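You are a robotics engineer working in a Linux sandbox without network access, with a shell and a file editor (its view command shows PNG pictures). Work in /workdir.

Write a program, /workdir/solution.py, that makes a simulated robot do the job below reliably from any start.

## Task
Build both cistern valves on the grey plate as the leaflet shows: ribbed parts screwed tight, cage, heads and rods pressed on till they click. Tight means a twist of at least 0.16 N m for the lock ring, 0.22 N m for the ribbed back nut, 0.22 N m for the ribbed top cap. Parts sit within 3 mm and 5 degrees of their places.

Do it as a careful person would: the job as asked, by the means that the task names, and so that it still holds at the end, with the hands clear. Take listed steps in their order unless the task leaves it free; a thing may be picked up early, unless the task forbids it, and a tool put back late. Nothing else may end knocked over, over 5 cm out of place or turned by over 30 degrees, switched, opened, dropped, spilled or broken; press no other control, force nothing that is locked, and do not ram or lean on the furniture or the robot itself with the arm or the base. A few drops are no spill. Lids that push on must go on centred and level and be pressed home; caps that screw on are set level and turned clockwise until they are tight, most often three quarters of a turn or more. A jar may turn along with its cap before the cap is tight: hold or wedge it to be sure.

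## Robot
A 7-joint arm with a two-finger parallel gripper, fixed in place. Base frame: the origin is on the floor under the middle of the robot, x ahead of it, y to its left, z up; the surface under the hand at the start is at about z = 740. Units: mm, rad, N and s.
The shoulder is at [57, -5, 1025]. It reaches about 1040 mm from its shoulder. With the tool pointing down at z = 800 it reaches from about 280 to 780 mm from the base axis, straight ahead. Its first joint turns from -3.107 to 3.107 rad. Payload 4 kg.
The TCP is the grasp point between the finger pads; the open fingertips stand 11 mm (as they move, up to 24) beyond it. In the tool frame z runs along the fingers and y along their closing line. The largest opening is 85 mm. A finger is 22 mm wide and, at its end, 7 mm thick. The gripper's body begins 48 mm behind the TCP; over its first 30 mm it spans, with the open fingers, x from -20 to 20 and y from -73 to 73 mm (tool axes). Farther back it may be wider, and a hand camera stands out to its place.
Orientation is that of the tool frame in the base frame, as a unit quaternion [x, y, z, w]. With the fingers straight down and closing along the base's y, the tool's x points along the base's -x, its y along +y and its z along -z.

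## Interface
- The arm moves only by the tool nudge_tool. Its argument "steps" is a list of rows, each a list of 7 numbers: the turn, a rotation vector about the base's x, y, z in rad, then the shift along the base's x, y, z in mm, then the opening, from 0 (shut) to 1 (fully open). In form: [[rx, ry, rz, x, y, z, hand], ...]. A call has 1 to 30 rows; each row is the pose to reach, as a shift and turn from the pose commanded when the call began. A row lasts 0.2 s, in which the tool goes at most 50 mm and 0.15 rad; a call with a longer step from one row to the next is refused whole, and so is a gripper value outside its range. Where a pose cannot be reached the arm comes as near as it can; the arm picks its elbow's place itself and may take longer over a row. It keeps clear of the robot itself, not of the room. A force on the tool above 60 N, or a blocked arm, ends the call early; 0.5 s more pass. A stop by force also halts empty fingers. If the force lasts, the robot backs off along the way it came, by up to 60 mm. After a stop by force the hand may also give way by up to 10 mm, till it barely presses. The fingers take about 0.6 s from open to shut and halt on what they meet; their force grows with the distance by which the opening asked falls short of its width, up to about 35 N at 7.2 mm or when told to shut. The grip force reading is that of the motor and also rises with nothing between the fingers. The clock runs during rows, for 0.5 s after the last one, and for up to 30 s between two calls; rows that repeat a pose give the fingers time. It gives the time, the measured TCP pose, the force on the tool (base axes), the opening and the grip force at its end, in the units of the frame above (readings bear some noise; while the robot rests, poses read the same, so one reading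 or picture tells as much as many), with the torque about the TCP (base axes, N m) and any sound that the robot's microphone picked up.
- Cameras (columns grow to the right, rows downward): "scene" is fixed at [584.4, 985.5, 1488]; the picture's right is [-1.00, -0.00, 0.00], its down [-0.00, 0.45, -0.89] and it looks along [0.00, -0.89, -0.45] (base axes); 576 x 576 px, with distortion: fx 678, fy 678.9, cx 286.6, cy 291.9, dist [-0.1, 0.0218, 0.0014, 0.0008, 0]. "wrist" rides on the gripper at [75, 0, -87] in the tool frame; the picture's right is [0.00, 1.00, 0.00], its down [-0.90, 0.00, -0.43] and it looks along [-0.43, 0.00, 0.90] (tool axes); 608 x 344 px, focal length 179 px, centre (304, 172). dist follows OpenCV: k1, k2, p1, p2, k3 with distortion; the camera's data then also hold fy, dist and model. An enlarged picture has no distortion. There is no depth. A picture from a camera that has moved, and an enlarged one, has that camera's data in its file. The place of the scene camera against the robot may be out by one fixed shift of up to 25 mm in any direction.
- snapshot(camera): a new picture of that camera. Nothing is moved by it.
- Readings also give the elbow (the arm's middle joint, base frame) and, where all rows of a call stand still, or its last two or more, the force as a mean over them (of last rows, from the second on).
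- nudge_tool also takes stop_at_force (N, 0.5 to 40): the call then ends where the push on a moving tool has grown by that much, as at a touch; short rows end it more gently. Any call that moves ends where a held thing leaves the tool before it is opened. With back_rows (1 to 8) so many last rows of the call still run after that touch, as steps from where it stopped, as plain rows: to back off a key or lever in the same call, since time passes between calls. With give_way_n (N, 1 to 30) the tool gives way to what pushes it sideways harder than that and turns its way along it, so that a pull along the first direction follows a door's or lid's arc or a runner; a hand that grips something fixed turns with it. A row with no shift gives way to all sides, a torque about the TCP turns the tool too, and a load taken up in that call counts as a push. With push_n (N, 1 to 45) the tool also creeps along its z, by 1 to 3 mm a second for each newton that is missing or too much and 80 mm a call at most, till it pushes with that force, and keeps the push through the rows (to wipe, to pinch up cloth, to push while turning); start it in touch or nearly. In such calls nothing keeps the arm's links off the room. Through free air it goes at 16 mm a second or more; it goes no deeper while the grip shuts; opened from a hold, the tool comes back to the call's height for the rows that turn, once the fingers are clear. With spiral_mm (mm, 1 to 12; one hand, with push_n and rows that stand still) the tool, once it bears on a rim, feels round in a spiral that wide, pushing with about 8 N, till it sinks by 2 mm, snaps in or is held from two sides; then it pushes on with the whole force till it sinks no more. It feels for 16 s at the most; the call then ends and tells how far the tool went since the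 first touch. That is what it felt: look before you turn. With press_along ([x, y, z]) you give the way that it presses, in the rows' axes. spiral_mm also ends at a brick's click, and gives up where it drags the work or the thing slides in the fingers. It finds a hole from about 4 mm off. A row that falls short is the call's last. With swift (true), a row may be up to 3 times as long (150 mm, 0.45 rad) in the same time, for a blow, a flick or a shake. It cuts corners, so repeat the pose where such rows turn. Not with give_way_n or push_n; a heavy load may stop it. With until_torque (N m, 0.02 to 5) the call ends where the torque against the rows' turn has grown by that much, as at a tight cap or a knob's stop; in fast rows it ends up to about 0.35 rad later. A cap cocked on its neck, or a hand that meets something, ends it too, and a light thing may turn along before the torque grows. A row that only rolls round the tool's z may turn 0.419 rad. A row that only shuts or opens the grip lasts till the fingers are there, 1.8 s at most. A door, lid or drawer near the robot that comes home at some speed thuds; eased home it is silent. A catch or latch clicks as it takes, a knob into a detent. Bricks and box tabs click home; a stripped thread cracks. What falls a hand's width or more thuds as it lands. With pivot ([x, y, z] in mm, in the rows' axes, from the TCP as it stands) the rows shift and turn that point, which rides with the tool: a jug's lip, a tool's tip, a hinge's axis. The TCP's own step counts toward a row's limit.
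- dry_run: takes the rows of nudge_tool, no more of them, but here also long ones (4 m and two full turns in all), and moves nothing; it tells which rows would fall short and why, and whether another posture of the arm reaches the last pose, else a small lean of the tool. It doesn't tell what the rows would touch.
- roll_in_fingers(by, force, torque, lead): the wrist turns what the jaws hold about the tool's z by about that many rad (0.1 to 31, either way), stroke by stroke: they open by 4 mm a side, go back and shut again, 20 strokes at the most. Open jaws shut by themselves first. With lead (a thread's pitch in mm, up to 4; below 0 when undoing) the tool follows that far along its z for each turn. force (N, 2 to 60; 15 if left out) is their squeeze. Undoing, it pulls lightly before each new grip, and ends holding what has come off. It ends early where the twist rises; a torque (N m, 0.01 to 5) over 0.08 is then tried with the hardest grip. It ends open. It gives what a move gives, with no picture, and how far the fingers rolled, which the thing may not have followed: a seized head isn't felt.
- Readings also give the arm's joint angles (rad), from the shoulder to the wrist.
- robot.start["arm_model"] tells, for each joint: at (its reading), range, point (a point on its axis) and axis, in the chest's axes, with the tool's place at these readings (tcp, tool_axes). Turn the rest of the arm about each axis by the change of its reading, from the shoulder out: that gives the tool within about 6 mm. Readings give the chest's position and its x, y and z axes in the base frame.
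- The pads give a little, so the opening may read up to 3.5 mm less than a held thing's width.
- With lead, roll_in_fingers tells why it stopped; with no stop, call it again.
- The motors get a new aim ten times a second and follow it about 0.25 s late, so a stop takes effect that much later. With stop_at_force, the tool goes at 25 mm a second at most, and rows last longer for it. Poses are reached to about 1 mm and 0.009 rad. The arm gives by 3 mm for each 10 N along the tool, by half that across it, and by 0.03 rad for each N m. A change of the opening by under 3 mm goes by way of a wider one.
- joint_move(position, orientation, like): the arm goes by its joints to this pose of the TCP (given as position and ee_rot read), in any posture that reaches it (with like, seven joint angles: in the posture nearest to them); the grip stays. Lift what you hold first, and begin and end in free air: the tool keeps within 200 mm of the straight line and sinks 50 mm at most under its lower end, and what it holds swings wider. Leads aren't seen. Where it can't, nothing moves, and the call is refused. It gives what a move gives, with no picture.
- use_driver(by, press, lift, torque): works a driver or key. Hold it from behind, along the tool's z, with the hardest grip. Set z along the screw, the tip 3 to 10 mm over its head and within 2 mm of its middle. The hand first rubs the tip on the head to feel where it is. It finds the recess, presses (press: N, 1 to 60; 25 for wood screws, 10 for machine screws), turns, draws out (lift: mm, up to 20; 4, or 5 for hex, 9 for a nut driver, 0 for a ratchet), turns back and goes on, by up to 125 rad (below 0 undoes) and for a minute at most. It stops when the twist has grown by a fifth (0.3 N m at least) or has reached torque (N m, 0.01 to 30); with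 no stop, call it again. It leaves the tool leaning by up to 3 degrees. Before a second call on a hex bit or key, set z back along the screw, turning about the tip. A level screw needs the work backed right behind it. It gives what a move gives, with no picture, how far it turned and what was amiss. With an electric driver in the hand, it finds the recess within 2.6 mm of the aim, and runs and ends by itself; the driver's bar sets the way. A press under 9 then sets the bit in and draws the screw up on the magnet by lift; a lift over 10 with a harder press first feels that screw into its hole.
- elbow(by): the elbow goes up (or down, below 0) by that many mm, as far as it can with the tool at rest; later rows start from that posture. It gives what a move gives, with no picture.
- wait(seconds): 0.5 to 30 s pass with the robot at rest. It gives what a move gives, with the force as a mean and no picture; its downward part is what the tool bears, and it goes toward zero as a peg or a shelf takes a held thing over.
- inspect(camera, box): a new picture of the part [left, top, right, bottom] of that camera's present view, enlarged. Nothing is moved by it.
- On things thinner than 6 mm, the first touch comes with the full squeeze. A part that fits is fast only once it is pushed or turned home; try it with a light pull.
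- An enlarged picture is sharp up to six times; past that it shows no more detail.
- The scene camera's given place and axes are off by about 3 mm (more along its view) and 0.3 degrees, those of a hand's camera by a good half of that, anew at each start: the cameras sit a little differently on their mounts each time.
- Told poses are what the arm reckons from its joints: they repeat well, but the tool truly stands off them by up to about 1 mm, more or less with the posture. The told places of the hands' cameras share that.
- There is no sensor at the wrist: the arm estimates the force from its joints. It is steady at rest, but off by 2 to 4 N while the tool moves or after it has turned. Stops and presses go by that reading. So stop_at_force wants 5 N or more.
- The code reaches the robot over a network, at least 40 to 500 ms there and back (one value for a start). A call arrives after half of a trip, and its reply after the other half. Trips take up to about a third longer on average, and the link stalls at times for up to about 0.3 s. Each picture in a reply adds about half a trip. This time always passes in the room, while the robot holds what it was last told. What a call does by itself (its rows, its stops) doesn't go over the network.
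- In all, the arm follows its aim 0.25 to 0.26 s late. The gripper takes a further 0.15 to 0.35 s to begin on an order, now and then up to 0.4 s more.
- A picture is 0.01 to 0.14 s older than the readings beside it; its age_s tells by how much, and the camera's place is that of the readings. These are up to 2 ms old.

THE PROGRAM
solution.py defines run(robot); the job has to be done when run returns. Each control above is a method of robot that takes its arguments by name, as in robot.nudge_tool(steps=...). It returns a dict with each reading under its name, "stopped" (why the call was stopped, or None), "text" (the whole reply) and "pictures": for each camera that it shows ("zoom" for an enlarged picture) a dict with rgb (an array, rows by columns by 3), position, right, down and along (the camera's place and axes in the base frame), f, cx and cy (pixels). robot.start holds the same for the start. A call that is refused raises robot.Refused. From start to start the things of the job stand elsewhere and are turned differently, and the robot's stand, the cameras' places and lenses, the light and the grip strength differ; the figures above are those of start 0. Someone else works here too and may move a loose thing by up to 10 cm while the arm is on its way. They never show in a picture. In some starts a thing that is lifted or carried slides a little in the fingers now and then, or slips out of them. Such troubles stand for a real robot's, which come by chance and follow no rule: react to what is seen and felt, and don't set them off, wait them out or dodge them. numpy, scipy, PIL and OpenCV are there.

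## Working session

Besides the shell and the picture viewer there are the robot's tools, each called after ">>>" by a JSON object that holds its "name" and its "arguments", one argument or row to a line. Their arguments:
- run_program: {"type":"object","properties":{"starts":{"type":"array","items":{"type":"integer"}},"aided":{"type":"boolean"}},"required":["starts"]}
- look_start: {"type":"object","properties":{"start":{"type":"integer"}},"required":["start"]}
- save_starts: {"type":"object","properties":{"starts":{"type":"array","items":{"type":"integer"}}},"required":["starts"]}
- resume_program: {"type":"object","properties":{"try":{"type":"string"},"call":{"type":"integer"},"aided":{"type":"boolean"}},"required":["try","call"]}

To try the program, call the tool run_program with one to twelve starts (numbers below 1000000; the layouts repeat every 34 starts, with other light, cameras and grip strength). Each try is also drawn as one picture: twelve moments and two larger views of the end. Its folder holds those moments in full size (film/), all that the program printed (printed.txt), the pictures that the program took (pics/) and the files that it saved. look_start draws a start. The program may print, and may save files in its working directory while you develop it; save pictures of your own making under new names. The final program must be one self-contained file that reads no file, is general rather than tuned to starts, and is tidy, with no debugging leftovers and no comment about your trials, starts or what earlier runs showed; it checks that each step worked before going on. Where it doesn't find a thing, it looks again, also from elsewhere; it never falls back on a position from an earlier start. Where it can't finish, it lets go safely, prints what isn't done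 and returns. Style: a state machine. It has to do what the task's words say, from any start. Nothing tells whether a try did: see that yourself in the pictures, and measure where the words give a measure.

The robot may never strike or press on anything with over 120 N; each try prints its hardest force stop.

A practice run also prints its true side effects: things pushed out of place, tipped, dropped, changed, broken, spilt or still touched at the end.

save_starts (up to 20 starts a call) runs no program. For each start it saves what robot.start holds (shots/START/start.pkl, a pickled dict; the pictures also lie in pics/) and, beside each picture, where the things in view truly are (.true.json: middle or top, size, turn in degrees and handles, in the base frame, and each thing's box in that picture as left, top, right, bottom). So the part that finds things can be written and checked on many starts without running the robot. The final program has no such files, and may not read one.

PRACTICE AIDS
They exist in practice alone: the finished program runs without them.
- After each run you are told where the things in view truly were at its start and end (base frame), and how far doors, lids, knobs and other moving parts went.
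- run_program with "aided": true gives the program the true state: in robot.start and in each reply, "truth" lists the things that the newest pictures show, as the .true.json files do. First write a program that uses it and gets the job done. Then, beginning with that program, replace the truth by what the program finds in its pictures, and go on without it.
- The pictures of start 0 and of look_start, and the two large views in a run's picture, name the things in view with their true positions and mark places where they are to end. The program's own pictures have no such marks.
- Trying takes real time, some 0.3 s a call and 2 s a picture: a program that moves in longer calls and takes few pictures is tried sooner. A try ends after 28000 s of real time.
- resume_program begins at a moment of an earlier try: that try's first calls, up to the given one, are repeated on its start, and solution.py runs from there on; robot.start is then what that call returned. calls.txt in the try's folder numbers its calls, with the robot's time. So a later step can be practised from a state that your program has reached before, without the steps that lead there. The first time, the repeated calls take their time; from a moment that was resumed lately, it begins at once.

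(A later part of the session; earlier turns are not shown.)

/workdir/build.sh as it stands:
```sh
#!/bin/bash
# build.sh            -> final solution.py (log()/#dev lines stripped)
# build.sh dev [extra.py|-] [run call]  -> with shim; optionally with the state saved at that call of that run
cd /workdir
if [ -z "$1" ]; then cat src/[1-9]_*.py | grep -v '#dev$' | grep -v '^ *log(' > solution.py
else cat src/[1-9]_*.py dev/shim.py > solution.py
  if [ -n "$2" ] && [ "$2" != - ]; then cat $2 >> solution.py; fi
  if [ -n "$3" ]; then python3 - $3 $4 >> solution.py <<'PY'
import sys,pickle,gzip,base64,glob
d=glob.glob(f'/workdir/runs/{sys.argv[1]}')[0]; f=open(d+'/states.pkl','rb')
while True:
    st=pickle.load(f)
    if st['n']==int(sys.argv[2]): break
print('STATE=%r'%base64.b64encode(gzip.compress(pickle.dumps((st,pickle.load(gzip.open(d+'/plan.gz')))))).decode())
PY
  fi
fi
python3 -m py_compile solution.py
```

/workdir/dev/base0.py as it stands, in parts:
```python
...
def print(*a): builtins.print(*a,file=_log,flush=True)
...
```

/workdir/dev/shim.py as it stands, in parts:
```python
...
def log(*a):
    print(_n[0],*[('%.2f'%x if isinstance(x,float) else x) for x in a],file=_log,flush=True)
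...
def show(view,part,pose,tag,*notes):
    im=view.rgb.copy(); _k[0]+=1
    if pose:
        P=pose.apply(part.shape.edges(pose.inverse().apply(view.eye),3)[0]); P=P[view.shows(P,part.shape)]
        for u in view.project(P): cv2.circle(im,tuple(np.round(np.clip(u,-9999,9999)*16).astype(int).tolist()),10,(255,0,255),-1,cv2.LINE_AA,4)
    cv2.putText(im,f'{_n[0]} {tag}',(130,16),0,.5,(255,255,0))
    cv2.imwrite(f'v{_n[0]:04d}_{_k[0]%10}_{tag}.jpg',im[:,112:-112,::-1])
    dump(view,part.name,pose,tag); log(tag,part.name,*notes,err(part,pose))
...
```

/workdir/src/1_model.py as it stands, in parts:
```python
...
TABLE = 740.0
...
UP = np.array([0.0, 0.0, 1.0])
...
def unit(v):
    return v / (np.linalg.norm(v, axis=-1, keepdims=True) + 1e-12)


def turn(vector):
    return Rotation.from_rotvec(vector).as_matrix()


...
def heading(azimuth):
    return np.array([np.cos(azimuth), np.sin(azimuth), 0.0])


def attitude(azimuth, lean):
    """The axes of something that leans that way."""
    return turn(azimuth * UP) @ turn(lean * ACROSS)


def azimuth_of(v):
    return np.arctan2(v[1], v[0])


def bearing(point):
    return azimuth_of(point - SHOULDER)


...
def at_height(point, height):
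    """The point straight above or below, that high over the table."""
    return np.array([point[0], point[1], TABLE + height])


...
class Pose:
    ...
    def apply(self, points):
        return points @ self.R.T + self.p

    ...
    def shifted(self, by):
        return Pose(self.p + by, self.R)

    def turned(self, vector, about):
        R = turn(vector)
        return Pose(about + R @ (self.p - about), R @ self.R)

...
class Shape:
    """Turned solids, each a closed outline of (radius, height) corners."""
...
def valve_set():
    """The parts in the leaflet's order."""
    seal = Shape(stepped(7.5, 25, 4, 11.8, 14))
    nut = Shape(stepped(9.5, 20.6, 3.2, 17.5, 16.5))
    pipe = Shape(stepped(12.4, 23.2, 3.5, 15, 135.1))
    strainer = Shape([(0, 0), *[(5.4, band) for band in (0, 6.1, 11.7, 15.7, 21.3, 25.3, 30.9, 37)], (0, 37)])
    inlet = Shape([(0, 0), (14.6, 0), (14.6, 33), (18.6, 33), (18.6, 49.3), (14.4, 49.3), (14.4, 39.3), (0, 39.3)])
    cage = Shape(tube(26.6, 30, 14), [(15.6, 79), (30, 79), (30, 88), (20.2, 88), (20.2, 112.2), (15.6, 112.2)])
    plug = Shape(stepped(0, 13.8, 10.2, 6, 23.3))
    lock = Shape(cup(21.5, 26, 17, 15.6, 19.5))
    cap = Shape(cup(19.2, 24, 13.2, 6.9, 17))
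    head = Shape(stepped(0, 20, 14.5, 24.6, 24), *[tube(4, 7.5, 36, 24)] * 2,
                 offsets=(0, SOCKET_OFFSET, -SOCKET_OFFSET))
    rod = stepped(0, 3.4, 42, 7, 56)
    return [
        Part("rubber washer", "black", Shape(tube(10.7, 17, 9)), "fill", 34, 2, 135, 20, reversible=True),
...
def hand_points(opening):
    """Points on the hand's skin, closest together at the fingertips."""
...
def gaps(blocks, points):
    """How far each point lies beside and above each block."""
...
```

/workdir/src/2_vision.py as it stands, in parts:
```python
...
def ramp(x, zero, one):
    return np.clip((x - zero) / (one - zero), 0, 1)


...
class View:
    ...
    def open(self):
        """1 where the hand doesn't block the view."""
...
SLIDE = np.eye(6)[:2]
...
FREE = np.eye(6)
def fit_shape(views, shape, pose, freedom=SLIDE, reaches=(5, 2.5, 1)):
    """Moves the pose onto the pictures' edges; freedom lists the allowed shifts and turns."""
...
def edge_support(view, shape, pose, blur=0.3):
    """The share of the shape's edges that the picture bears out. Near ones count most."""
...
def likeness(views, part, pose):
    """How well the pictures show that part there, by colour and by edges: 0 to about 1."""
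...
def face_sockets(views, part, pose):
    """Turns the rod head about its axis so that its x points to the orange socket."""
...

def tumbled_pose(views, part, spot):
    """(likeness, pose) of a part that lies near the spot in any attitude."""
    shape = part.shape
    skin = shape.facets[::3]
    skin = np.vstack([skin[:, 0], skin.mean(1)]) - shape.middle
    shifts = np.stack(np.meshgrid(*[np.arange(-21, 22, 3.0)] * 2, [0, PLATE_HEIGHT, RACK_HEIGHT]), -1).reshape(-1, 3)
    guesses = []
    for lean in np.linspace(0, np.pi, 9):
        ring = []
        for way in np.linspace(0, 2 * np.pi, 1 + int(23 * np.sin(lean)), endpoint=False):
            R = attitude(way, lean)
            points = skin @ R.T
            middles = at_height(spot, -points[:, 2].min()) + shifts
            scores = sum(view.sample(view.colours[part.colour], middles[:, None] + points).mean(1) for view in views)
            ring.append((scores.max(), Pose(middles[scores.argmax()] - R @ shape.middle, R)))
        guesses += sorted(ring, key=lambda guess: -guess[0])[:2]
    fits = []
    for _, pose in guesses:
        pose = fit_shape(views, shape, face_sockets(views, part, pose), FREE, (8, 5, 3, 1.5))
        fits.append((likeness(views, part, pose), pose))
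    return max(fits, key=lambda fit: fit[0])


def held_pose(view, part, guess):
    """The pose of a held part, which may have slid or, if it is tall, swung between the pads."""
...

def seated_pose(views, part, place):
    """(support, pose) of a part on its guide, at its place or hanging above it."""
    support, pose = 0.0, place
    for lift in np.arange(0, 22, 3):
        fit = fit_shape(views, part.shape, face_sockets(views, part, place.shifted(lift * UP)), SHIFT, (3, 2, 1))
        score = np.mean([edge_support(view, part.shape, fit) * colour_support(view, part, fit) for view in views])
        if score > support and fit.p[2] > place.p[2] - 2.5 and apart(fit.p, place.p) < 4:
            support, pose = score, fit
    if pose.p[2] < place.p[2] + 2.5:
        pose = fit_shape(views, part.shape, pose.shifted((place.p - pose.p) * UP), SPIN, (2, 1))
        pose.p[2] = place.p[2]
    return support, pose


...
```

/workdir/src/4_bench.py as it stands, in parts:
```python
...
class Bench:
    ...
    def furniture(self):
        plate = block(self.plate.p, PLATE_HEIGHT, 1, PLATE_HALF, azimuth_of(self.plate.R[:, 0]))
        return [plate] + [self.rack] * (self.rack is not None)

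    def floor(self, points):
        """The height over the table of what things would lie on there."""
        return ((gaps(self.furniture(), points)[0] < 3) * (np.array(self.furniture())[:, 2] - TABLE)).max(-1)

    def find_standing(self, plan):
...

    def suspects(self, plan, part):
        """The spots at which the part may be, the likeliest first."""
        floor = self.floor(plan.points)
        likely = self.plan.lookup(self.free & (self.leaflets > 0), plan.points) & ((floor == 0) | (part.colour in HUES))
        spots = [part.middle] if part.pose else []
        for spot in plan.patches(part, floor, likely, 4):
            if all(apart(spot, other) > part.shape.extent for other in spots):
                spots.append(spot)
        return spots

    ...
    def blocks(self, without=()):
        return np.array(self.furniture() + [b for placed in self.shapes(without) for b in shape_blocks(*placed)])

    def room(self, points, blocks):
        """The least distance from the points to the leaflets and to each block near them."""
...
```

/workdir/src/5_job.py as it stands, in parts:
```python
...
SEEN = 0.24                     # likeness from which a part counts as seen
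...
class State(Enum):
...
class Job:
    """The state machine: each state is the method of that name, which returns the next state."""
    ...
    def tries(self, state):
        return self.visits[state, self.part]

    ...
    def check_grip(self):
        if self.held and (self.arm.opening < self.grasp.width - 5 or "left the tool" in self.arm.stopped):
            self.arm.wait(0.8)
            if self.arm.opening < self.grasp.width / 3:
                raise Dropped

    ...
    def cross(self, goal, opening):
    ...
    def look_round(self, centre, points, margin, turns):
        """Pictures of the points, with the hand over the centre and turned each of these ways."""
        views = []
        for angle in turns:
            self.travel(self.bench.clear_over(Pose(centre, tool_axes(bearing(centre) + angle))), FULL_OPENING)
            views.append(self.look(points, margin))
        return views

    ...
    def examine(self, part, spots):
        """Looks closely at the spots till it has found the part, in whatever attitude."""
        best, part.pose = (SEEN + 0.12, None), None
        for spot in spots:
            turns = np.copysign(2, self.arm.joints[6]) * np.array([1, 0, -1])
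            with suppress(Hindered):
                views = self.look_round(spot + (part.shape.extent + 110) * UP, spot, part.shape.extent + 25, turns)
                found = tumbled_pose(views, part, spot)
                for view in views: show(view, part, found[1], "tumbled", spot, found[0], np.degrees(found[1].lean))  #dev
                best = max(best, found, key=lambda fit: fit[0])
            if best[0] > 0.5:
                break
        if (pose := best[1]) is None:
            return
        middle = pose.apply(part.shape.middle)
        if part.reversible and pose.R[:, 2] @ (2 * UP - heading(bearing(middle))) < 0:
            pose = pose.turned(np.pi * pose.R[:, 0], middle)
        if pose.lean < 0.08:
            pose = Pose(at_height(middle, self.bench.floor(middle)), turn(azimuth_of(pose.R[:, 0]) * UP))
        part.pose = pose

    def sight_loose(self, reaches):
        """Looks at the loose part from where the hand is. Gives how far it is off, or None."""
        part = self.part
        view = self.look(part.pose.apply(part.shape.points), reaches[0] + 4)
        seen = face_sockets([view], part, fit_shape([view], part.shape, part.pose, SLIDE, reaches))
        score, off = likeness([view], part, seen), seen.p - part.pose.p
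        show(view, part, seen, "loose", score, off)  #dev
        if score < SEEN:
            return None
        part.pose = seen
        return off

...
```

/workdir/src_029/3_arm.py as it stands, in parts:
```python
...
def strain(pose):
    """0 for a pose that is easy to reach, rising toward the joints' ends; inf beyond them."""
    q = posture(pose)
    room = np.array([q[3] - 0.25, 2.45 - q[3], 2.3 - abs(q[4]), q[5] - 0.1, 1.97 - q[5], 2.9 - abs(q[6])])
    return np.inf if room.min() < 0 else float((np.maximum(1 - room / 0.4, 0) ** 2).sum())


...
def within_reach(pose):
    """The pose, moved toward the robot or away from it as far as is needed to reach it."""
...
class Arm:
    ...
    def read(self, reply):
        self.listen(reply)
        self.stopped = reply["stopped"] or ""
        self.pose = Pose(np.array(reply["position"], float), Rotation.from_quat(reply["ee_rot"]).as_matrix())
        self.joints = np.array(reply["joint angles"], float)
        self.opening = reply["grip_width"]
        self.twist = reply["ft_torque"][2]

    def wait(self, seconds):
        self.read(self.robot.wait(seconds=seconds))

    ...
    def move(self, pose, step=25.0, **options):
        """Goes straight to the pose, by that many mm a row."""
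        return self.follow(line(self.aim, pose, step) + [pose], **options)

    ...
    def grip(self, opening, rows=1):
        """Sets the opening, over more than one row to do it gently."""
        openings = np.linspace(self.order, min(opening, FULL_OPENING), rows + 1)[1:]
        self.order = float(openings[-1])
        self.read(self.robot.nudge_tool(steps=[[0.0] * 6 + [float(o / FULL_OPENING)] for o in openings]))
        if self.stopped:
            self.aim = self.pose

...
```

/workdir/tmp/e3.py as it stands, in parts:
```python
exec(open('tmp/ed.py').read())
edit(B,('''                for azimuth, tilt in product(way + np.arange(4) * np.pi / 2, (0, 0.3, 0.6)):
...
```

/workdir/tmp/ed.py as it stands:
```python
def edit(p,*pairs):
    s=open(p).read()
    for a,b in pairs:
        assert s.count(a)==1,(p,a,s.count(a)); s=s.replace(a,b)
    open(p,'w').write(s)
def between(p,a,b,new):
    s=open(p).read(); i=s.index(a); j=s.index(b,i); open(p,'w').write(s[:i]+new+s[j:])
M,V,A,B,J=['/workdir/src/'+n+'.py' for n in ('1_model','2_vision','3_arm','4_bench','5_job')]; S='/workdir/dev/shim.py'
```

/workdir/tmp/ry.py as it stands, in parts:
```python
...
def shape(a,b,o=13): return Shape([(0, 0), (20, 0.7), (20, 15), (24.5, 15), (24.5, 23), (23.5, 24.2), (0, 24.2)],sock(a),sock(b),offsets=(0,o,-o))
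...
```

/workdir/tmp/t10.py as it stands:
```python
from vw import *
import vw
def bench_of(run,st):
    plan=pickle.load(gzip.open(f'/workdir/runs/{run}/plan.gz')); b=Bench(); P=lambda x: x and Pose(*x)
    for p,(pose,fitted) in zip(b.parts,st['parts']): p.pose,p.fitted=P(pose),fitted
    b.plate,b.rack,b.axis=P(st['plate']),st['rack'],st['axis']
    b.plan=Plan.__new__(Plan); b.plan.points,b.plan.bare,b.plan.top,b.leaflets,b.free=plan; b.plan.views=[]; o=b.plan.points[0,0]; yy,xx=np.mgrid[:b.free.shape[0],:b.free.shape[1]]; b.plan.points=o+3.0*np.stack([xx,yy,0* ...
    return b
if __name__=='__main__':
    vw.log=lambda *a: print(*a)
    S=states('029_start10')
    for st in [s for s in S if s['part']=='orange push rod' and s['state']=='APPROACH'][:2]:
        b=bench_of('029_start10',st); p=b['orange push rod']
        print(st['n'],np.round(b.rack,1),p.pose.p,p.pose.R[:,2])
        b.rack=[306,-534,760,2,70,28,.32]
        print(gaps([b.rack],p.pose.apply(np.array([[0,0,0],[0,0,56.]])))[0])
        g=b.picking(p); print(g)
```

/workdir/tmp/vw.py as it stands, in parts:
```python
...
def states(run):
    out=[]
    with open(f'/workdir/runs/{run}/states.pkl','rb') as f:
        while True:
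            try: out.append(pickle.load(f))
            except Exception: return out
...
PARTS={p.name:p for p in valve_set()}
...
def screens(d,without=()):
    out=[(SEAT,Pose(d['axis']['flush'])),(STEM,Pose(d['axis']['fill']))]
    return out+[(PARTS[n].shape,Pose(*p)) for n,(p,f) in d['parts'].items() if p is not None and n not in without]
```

View /tmp/m.png

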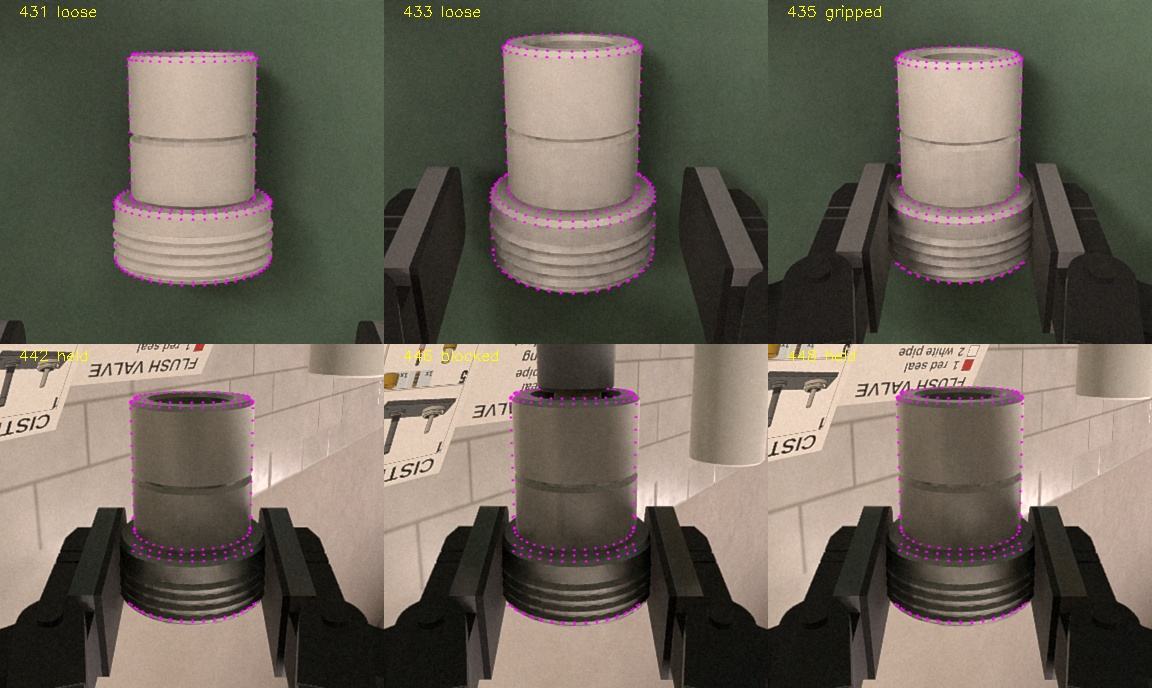

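```bash
cd /workdir && cp -r src src_031 && cat > tmp/e4.py <<'EOF'
exec(open('tmp/ed.py').read())
edit(V,('''def tumbled_pose(views, part, spot):
    """(likeness, pose) of a part that lies near the spot in any attitude."""
''','''def tumbled_poses(views, part, spot):
    """(likeness, pose) for each attitude in which the part may lie near the spot."""
'''),('''    fits = []
    for _, pose in guesses:
        pose = fit_shape(views, shape, face_sockets(views, part, pose), FREE, (8, 5, 3, 1.5))
        fits.append((likeness(views, part, pose), pose))
    return max(fits, key=lambda fit: fit[0])
''','''    for _, pose in guesses:
        pose = fit_shape(views, shape, face_sockets(views, part, pose), FREE, (8, 5, 3, 1.5))
        yield likeness(views, part, pose), pose
'''))
edit(B,('''    def floor(self, points):
        """The height over the table of what things would lie on there."""
        return ((gaps(self.furniture(), points)[0] < 3) * (np.array(self.furniture())[:, 2] - TABLE)).max(-1)
''','''    def floor(self, points, margin=3):
        """The height over the table of what things would lie on there."""
        return ((gaps(self.furniture(), points)[0] < margin) * (np.array(self.furniture())[:, 2] - TABLE)).max(-1)
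'''),('''    def suspects(self, plan, part):
''','''    def find_tumbled(self, views, part, spot):
        """(likeness, pose) of the part near the spot, in an attitude that doesn't sink it into what it lies on."""

        def merit(fit):
            points = fit[1].apply(part.shape.points)
            return fit[0] - 0.25 * ramp((TABLE + self.floor(points, -5) - points[:, 2]).max(), 2, 6)

        score, pose = max(tumbled_poses(views, part, spot), key=merit)
        middle = pose.apply(part.shape.middle)
        if part.reversible and pose.R[:, 2] @ (2 * UP - heading(bearing(middle))) < 0:
            pose = pose.turned(np.pi * pose.R[:, 0], middle)
        foot = at_height(middle, self.floor(middle))
        if pose.lean < 0.08 and abs(pose.p[2] - foot[2]) < 4:
            pose = Pose(foot, turn(azimuth_of(pose.R[:, 0]) * UP))
        return score, pose

    def suspects(self, plan, part):
'''))
between(J,"        best, part.pose = (SEEN + 0.12, None), None","    def sight_loose",'''        best, part.pose = (SEEN + 0.12, None), None
        for spot in spots:
            turns = np.copysign(2, self.arm.joints[6]) * np.array([1, 0, -1])
            with suppress(Hindered):
                views = self.look_round(spot + (part.shape.extent + 110) * UP, spot, part.shape.extent + 25, turns)
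                found = self.bench.find_tumbled(views, part, spot)
                for view in views: show(view, part, found[1], "tumbled", spot, found[0], np.degrees(found[1].lean))  #dev
                best = max(best, found, key=lambda fit: fit[0])
            if best[0] > 0.5:
                break
        part.pose = best[1]

''')
edit(M,('''    inlet = Shape([(0, 0), (14.6, 0), (14.6, 33), (18.6, 33), (18.6, 49.3), (14.4, 49.3), (14.4, 39.3), (0, 39.3)])
''','''    inlet = Shape([(0, 18), (9.4, 18), (9.4, 0), (14.6, 0), (14.6, 33), (18.6, 33), (18.6, 49.3), (14.4, 49.3),
                   (14.4, 39.3), (0, 39.3)])
'''))
EOF
python3 tmp/e4.py; cat tmp/hf2.py; cat tmp/held.py
```

```text
from vw import *
import multiprocessing as mp
def one(run):
    out=[]; rng=np.random.default_rng(int(run[9:]))
    for d in views(run,lambda d:d['tag']=='held' and (len(sys.argv)<2 or d['name'] in sys.argv[1:])):
        v,part=d['view'],PARTS[d['name']]; v.screens=screens(d,[d['name']])
        guess=v.tool@Pose(*d['held']); t=d['truth'][d['name']]
        ax=np.column_stack([np.cross(UP,v.tool.R[:,1]),v.tool.R[:,1],UP])
        row=[]; t0=time.time()
        for k in range(2):
            g=guess if k==0 else guess.shifted(ax@[rng.uniform(-1.5,1.5),0,rng.uniform(2,min(part.shape.height-part.tips,18))]).turned(rng.uniform(-.04,.04)*ax[:,1]*(part.shape.height>45),v.tool.p)
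            s,P=held_pose(v,part,g)
            row.append([*((P.apply(part.shape.middle)-t['centre'])@ax),np.degrees(np.arcsin(P.R[:,2]@ax[:,0])),s])
        out.append((run,d['n'],d['tag'],d['name'],t['tilt'],np.array(row),(time.time()-t0)/2))
        d['view']=None
    return out
if __name__=='__main__':
    runs=[f'029_start{s}' for s in (1,2,3,7,8,9,10,11,13,18)]
    R=sum(mp.Pool(2).map(one,runs),[])
    bad=lambda r:r[0]=='029_start2' and 320<r[1]<380
    for n in PARTS:
        a=np.array([r[5] for r in R if r[3]==n and not bad(r)])
        if len(a): print('%-16s'%n,' | '.join(' '.join('%4.1f±%.1f'%(a[:,k,j].mean(),a[:,k,j].std()) for j in (0,1,2,3))+' %.2f min %.2f'%(a[:,k,4].mean(),a[:,k,4].min()) for k in (0,1)))
    for r in R:
        if bad(r): print(r[1],r[4],r[5][0])
    print(np.mean([r[6] for r in R]))
import re,sys,glob,numpy as np
n=0
for pat in sys.argv[1:]:
  for d in sorted(glob.glob('runs/'+pat+'_*')):
    for l in open(d+'/log.txt'):
        m=re.match(r'(\d+) held (.*?) ([\d.]+) \[(.*?)\] TRUE d \[(.*?)\] foot (\S+) yaw (\S+) tilt (\S+)',l)
        if m:
            n+=1
            f=np.array(m[4].split(),float); e=np.array(m[5].split(),float)
            if np.linalg.norm(f)>1.5 or np.hypot(*e[:2])>1.7 or abs(e[2])>1.8 or float(m[8])>2: print(d[5:],m[1],m[2],m[3],'fit',f,'err',e,'tilt',m[8])
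        if 'RECOVER' in l: print(d[5:],l.strip())
print(n)
```

```bash
cd /workdir && cat > tmp/e5.py <<'EOF'
exec(open('tmp/ed.py').read())
between(V,"    fits = []\n    for drop in np.arange(-5, 26, 2.5):","def seated_pose",'''    poses = [fit_shape([view], shape, guess, np.c_[view.tool.R.T[:2], np.zeros((2, 3))], (3, 2, 1, 1))]
    for drop in np.arange(-5, 26, 2.5):
        pose = fit_shape([view], shape, guess.shifted(-drop * UP), SLIDE, (4, 2))
        poses.append(fit_shape([view], shape, pose, freedom, (3, 2, 1, 1)))
    DBG[:] = [(edge_support(view, shape, pose), pose) for pose in poses]
    return poses[0]


DBG = []
''')
EOF
cp src/2_vision.py /tmp/v_keep.py; python3 tmp/e5.py; cat > tmp/hf3.py <<'EOF'
from vw import *
import multiprocessing as mp
def one(run):
    out=[]
    for d in views(run,lambda d:d['tag']=='held'):
        v,part=d.pop('view'),PARTS[d['name']]; v.screens=screens(d,[d['name']])
        guess=v.tool@Pose(*d['held']); t=d['truth'][d['name']]
        ax=np.column_stack([np.cross(UP,v.tool.R[:,1]),v.tool.R[:,1],UP])
        held_pose(v,part,guess); e=lambda P:(P.apply(part.shape.middle)-t['centre'])@ax
        s1,P1=max(DBG[1:],key=lambda f:f[0]*(0.88 + 0.12 * np.exp(-np.linalg.norm(f[1].p - guess.p) / 4)))
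        out.append((run,d['n'],d['name'],e(guess),DBG[0][0],e(DBG[0][1]),s1,e(P1),np.linalg.norm(P1.p-DBG[0][1].p)))
    return out
if __name__=='__main__':
    R=sum(mp.Pool(2).map(one,[f'031_start{s}' for s in (0,5,10,12,14,15,16,17)],1),[])
    for n in PARTS:
        print('%-16s'%n,' | '.join(' '.join('%4.1f±%.1f'%(a.mean(),a.std()) for a in np.array([r[k] for r in R if r[2]==n and not(r[0][-2:]=='10' and n=='inlet head')]).T) for k in (3,5,7)))
    for r in R:
        if r[8]>1: print(*[np.round(x,2) if not isinstance(x,str) else x for x in r])
EOF
cd tmp; python3 hf3.py
```

```text
rubber washer    -0.1±0.5 -0.3±0.5 -0.5±0.4 | -0.5±0.3 -0.4±0.5 -0.6±0.5 |  0.0±0.5 -0.4±0.5  0.4±0.2
flush seal        0.1±0.5 -0.3±0.6 -0.1±0.1 | -0.2±0.6 -0.2±0.7 -0.1±0.2 |  0.0±0.6 -0.2±0.7  0.3±0.2
ribbed back nut   0.1±0.5 -0.4±0.5  0.1±0.3 |  0.0±0.6 -0.3±0.7  0.1±0.3 | -0.2±0.5 -0.3±0.7 -0.2±0.2
overflow pipe    -0.0±0.5 -0.2±0.5  0.0±0.4 | -0.3±0.4 -0.4±0.6 -0.0±0.4 | -0.1±0.3 -0.4±0.6  0.3±0.5
blue float        0.1±0.5 -0.3±0.6  0.1±0.3 |  0.1±0.3 -0.3±0.5  0.1±0.3 | -0.0±0.4 -0.3±0.5 -0.1±0.2
weight ring       0.1±0.7 -0.1±0.7  0.1±0.4 | -0.1±0.4 -0.3±0.8  0.1±0.4 | -0.1±0.4 -0.3±0.8  0.2±0.4
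inlet filter     -0.1±0.4 -0.3±0.5 -0.2±0.5 | -0.1±0.5 -0.3±0.5 -0.2±0.5 |  0.3±0.4 -0.3±0.5  0.5±0.3
yellow float     -0.1±0.5 -0.2±0.5 -0.0±0.3 | -0.0±0.4 -0.3±0.6 -0.0±0.3 |  0.0±0.4 -0.3±0.6  0.1±0.4
inlet head       -0.2±0.5 -0.3±0.8 -0.3±0.2 | -0.4±0.4 -0.3±0.7 -0.3±0.2 | -0.5±0.4 -0.3±0.7 -0.4±0.2
valve cage       -0.1±0.5 -0.1±0.9  0.2±0.3 | -0.2±0.4 -0.2±0.8  0.2±0.3 | -0.3±0.5 -0.2±0.8  0.0±0.4
lock ring         0.1±0.5 -0.2±0.5  0.1±0.3 | -0.1±0.6 -0.4±0.6  0.1±0.4 |  0.1±0.6 -0.3±0.6  0.3±0.5
diaphragm plug    0.2±0.5 -0.4±0.5  0.7±1.1 |  0.4±0.5 -0.1±0.6  0.7±1.1 | -0.3±0.2 -0.1±0.6 -0.5±0.2
ribbed top cap   -0.5±0.6 -0.1±0.5 -0.3±0.2 | -0.4±0.4 -0.0±0.5 -0.3±0.2 | -0.2±0.3  0.0±0.4  0.1±0.3
rod head         -0.1±0.4  0.3±0.4  0.3±0.9 |  0.4±1.1  0.1±0.6  0.3±0.9 | -0.2±0.4  0.0±0.6 -0.4±0.3
green push rod   -0.0±0.4 -0.0±0.4 -0.1±0.4 | -0.1±0.3 -0.3±0.6 -0.0±0.5 |  0.3±0.4 -0.3±0.6  0.6±0.3
orange push rod  -0.2±0.3  0.0±0.3  0.0±0.4 |  0.1±0.5 -0.2±0.4  0.1±0.6 |  0.4±0.6 -0.2±0.4  0.5±0.5
031_start0 467 diaphragm plug [0.3  0.15 0.45] 0.63 [0.13 0.82 0.45] 0.65 [-0.4   0.83 -0.43] 1.03
031_start0 649 orange push rod [ 0.07  0.45 -0.4 ] 0.66 [-0.25 -0.53 -0.43] 0.67 [ 0.3  -0.55  0.55] 1.1
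031_start5 52 rubber washer [-0.07 -1.11 -0.6 ] 0.6 [-0.25 -0.54 -0.6 ] 0.68 [ 0.52 -0.51  0.59] 1.42
031_start10 442 inlet head [-0.4  -0.46 -0.33] 0.42 [-0.5  -0.43  0.22] 0.48 [-3.21 -0.66  0.71] 2.83
031_start10 454 inlet head [-2.94 -0.4  -0.03] 0.41 [-2.95 -0.25  0.03] 0.46 [-3.1  -0.23  0.22] 1.01
031_start10 612 diaphragm plug [0.6  0.28 0.85] 0.49 [0.37 0.27 0.85] 0.54 [-0.45  0.27 -0.57] 1.64
031_start10 724 rod head [-0.01  0.47  2.5 ] 0.27 [2.88 0.49 2.51] 0.46 [-0.23  0.16 -0.62] 4.42
031_start10 766 green push rod [0.17 0.59 0.1 ] 0.5 [0.21 0.25 0.1 ] 0.51 [0.81 0.25 1.1 ] 1.1
031_start12 86 rubber washer [-0.43 -0.36 -0.5 ] 0.66 [-0.2  -0.98 -0.45] 0.76 [ 0.36 -0.98  0.92] 1.48
031_start14 54 rubber washer [ 0.82 -0.42 -1.5 ] 0.47 [-0.65 -0.45 -1.8 ] 0.66 [ 0.5  -0.21  0.41] 2.5
031_start14 289 inlet filter [ 0.04 -0.58 -0.7 ] 0.61 [ 0.03 -0.11 -0.7 ] 0.65 [ 0.86 -0.09  0.99] 1.88
031_start14 723 green push rod [ 0.21  0.09 -0.6 ] 0.61 [-0.39 -0.01 -0.48] 0.65 [ 0.65 -0.01  0.61] 1.4
031_start16 55 rubber washer [ 0.27  0.31 -0.6 ] 0.72 [-0.32  0.15 -0.6 ] 0.77 [0.3  0.14 0.28] 1.08
031_start16 759 green push rod [ 0.76 -0.25 -0.4 ] 0.57 [ 0.09 -0.38 -0.54] 0.6 [ 0.62 -0.39  0.74] 1.35
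031_start17 305 inlet filter [-0.61 -0.03 -0.8 ] 0.59 [-0.53 -0.51 -0.8 ] 0.63 [ 0.18 -0.46  0.37] 1.37
031_start17 486 diaphragm plug [-0.12 -0.23  3.35] 0.37 [ 1.4  -0.03  3.35] 0.6 [-0.48 -0.19 -0.26] 4.08
031_start17 715 green push rod [-0.26 -0.29 -0.6 ] 0.64 [-0.56 -0.12 -0.6 ] 0.67 [ 0.23 -0.09  0.48] 1.36
```

```bash
cd /workdir && cp /tmp/v_keep.py src/2_vision.py && cat > tmp/tb.py <<'EOF'
from t10 import *
import multiprocessing as mp
def one(run):
    D=views(run,lambda d:d['tag']=='tumbled'); st=states(run)[-1]; b=bench_of(run,st)
    for k in range(0,len(D),3):
        d=D[k]; vs=[x.pop('view') for x in D[k:k+3]]; part=b[d['name']]; t=d['truth'][d['name']]
        for v in vs: v.screens=screens(d)
        t0=time.time(); s,P=b.find_tumbled(vs,part,np.array(t['centre'])+[4,-5,0])
        print(run,d['n'],d['name'],'%.2f lean %.0f true %d'%(s,np.degrees(P.lean),t['tilt']),P.apply(part.shape.middle)-t['centre'],'%.1fs'%(time.time()-t0),flush=True)
if __name__=='__main__': mp.Pool(2).map(one,sys.argv[1:],1)
EOF
cd tmp && python3 tb.py 031_start15 031_start10 031_start17
cd .. && cat > dev/e20.py <<'EOF'

# ---- practice only: lets go of parts on the way, to exercise the recovery
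_rng=np.random.default_rng(); _carry=Job.carry; P_DROP=0.5
def _carry2(j):
    arm,part=j.arm,j.part
    if j.tries(State.CARRY)==1 and _rng.random()<P_DROP:
        way=unit((j.bench.axis[part.valve]-arm.aim.p)*[1,1,0]); up=_rng.uniform(40,110); tilt=_rng.uniform(0.1,0.5); far=_rng.uniform(10,60)
        log('INJECT',part.name,up,tilt,far)
        top=within_reach(arm.aim.shifted(up*UP)); arm.move(top,20)
        end=top.turned(tilt*top.R[:,1]*_rng.choice([-1,1]),top.p).shifted(far*way)
        body=np.vstack([hand_points(round(part.width+10)),j.held.apply(part.shape.points)])
        if strain(end)<np.inf and j.bench.room(end.apply(body),j.bench.blocks([part])).min()>8: arm.move(end)
        arm.grip(part.width+12); arm.wait(.5); arm.grip(0); j.check_grip()
    return _carry(j)
Job.carry=_carry2
EOF
./build.sh dev dev/e20.py
```

```text
031_start15 511 diaphragm plug 0.74 lean 0 true 0 [-0.07  0.65  0.65] 2.2s
031_start10 348 yellow float 0.75 lean 0 true 0 [0.73 0.56 0.05] 2.8s
031_start15 533 diaphragm plug 0.77 lean 121 true 121 [-0.18  0.38 -0.75] 2.3s
031_start10 356 orange push rod 0.69 lean 57 true 57 [ 0.16  0.06 -0.05] 2.0s
031_start15 556 diaphragm plug 0.73 lean 0 true 0 [0.39 0.7  0.65] 2.2s
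031_start10 426 inlet head 0.67 lean 84 true 84 [ 0.21  0.6  -0.07] 3.8s
031_start15 579 diaphragm plug 0.77 lean 121 true 121 [-0.06  0.52 -0.77] 2.2s
031_start15 626 diaphragm plug 0.78 lean 121 true 121 [-0.06  0.8  -0.96] 2.2s
031_start15 648 diaphragm plug 0.76 lean 0 true 0 [-0.1   0.79  0.65] 2.2s
031_start17 659 rod head 0.70 lean 0 true 0 [ 0.25 -0.24  0.  ] 5.8s
031_start15 671 diaphragm plug 0.76 lean 121 true 121 [-0.43  0.91 -0.77] 2.2s
031_start15 693 diaphragm plug 0.75 lean 0 true 0 [0.43 0.92 0.65] 2.1s
031_start15 716 diaphragm plug 0.75 lean 121 true 121 [-0.38  1.32 -0.91] 2.1s
031_start15 739 diaphragm plug 0.74 lean 0 true 0 [-0.48  1.19  0.65] 2.1s
```

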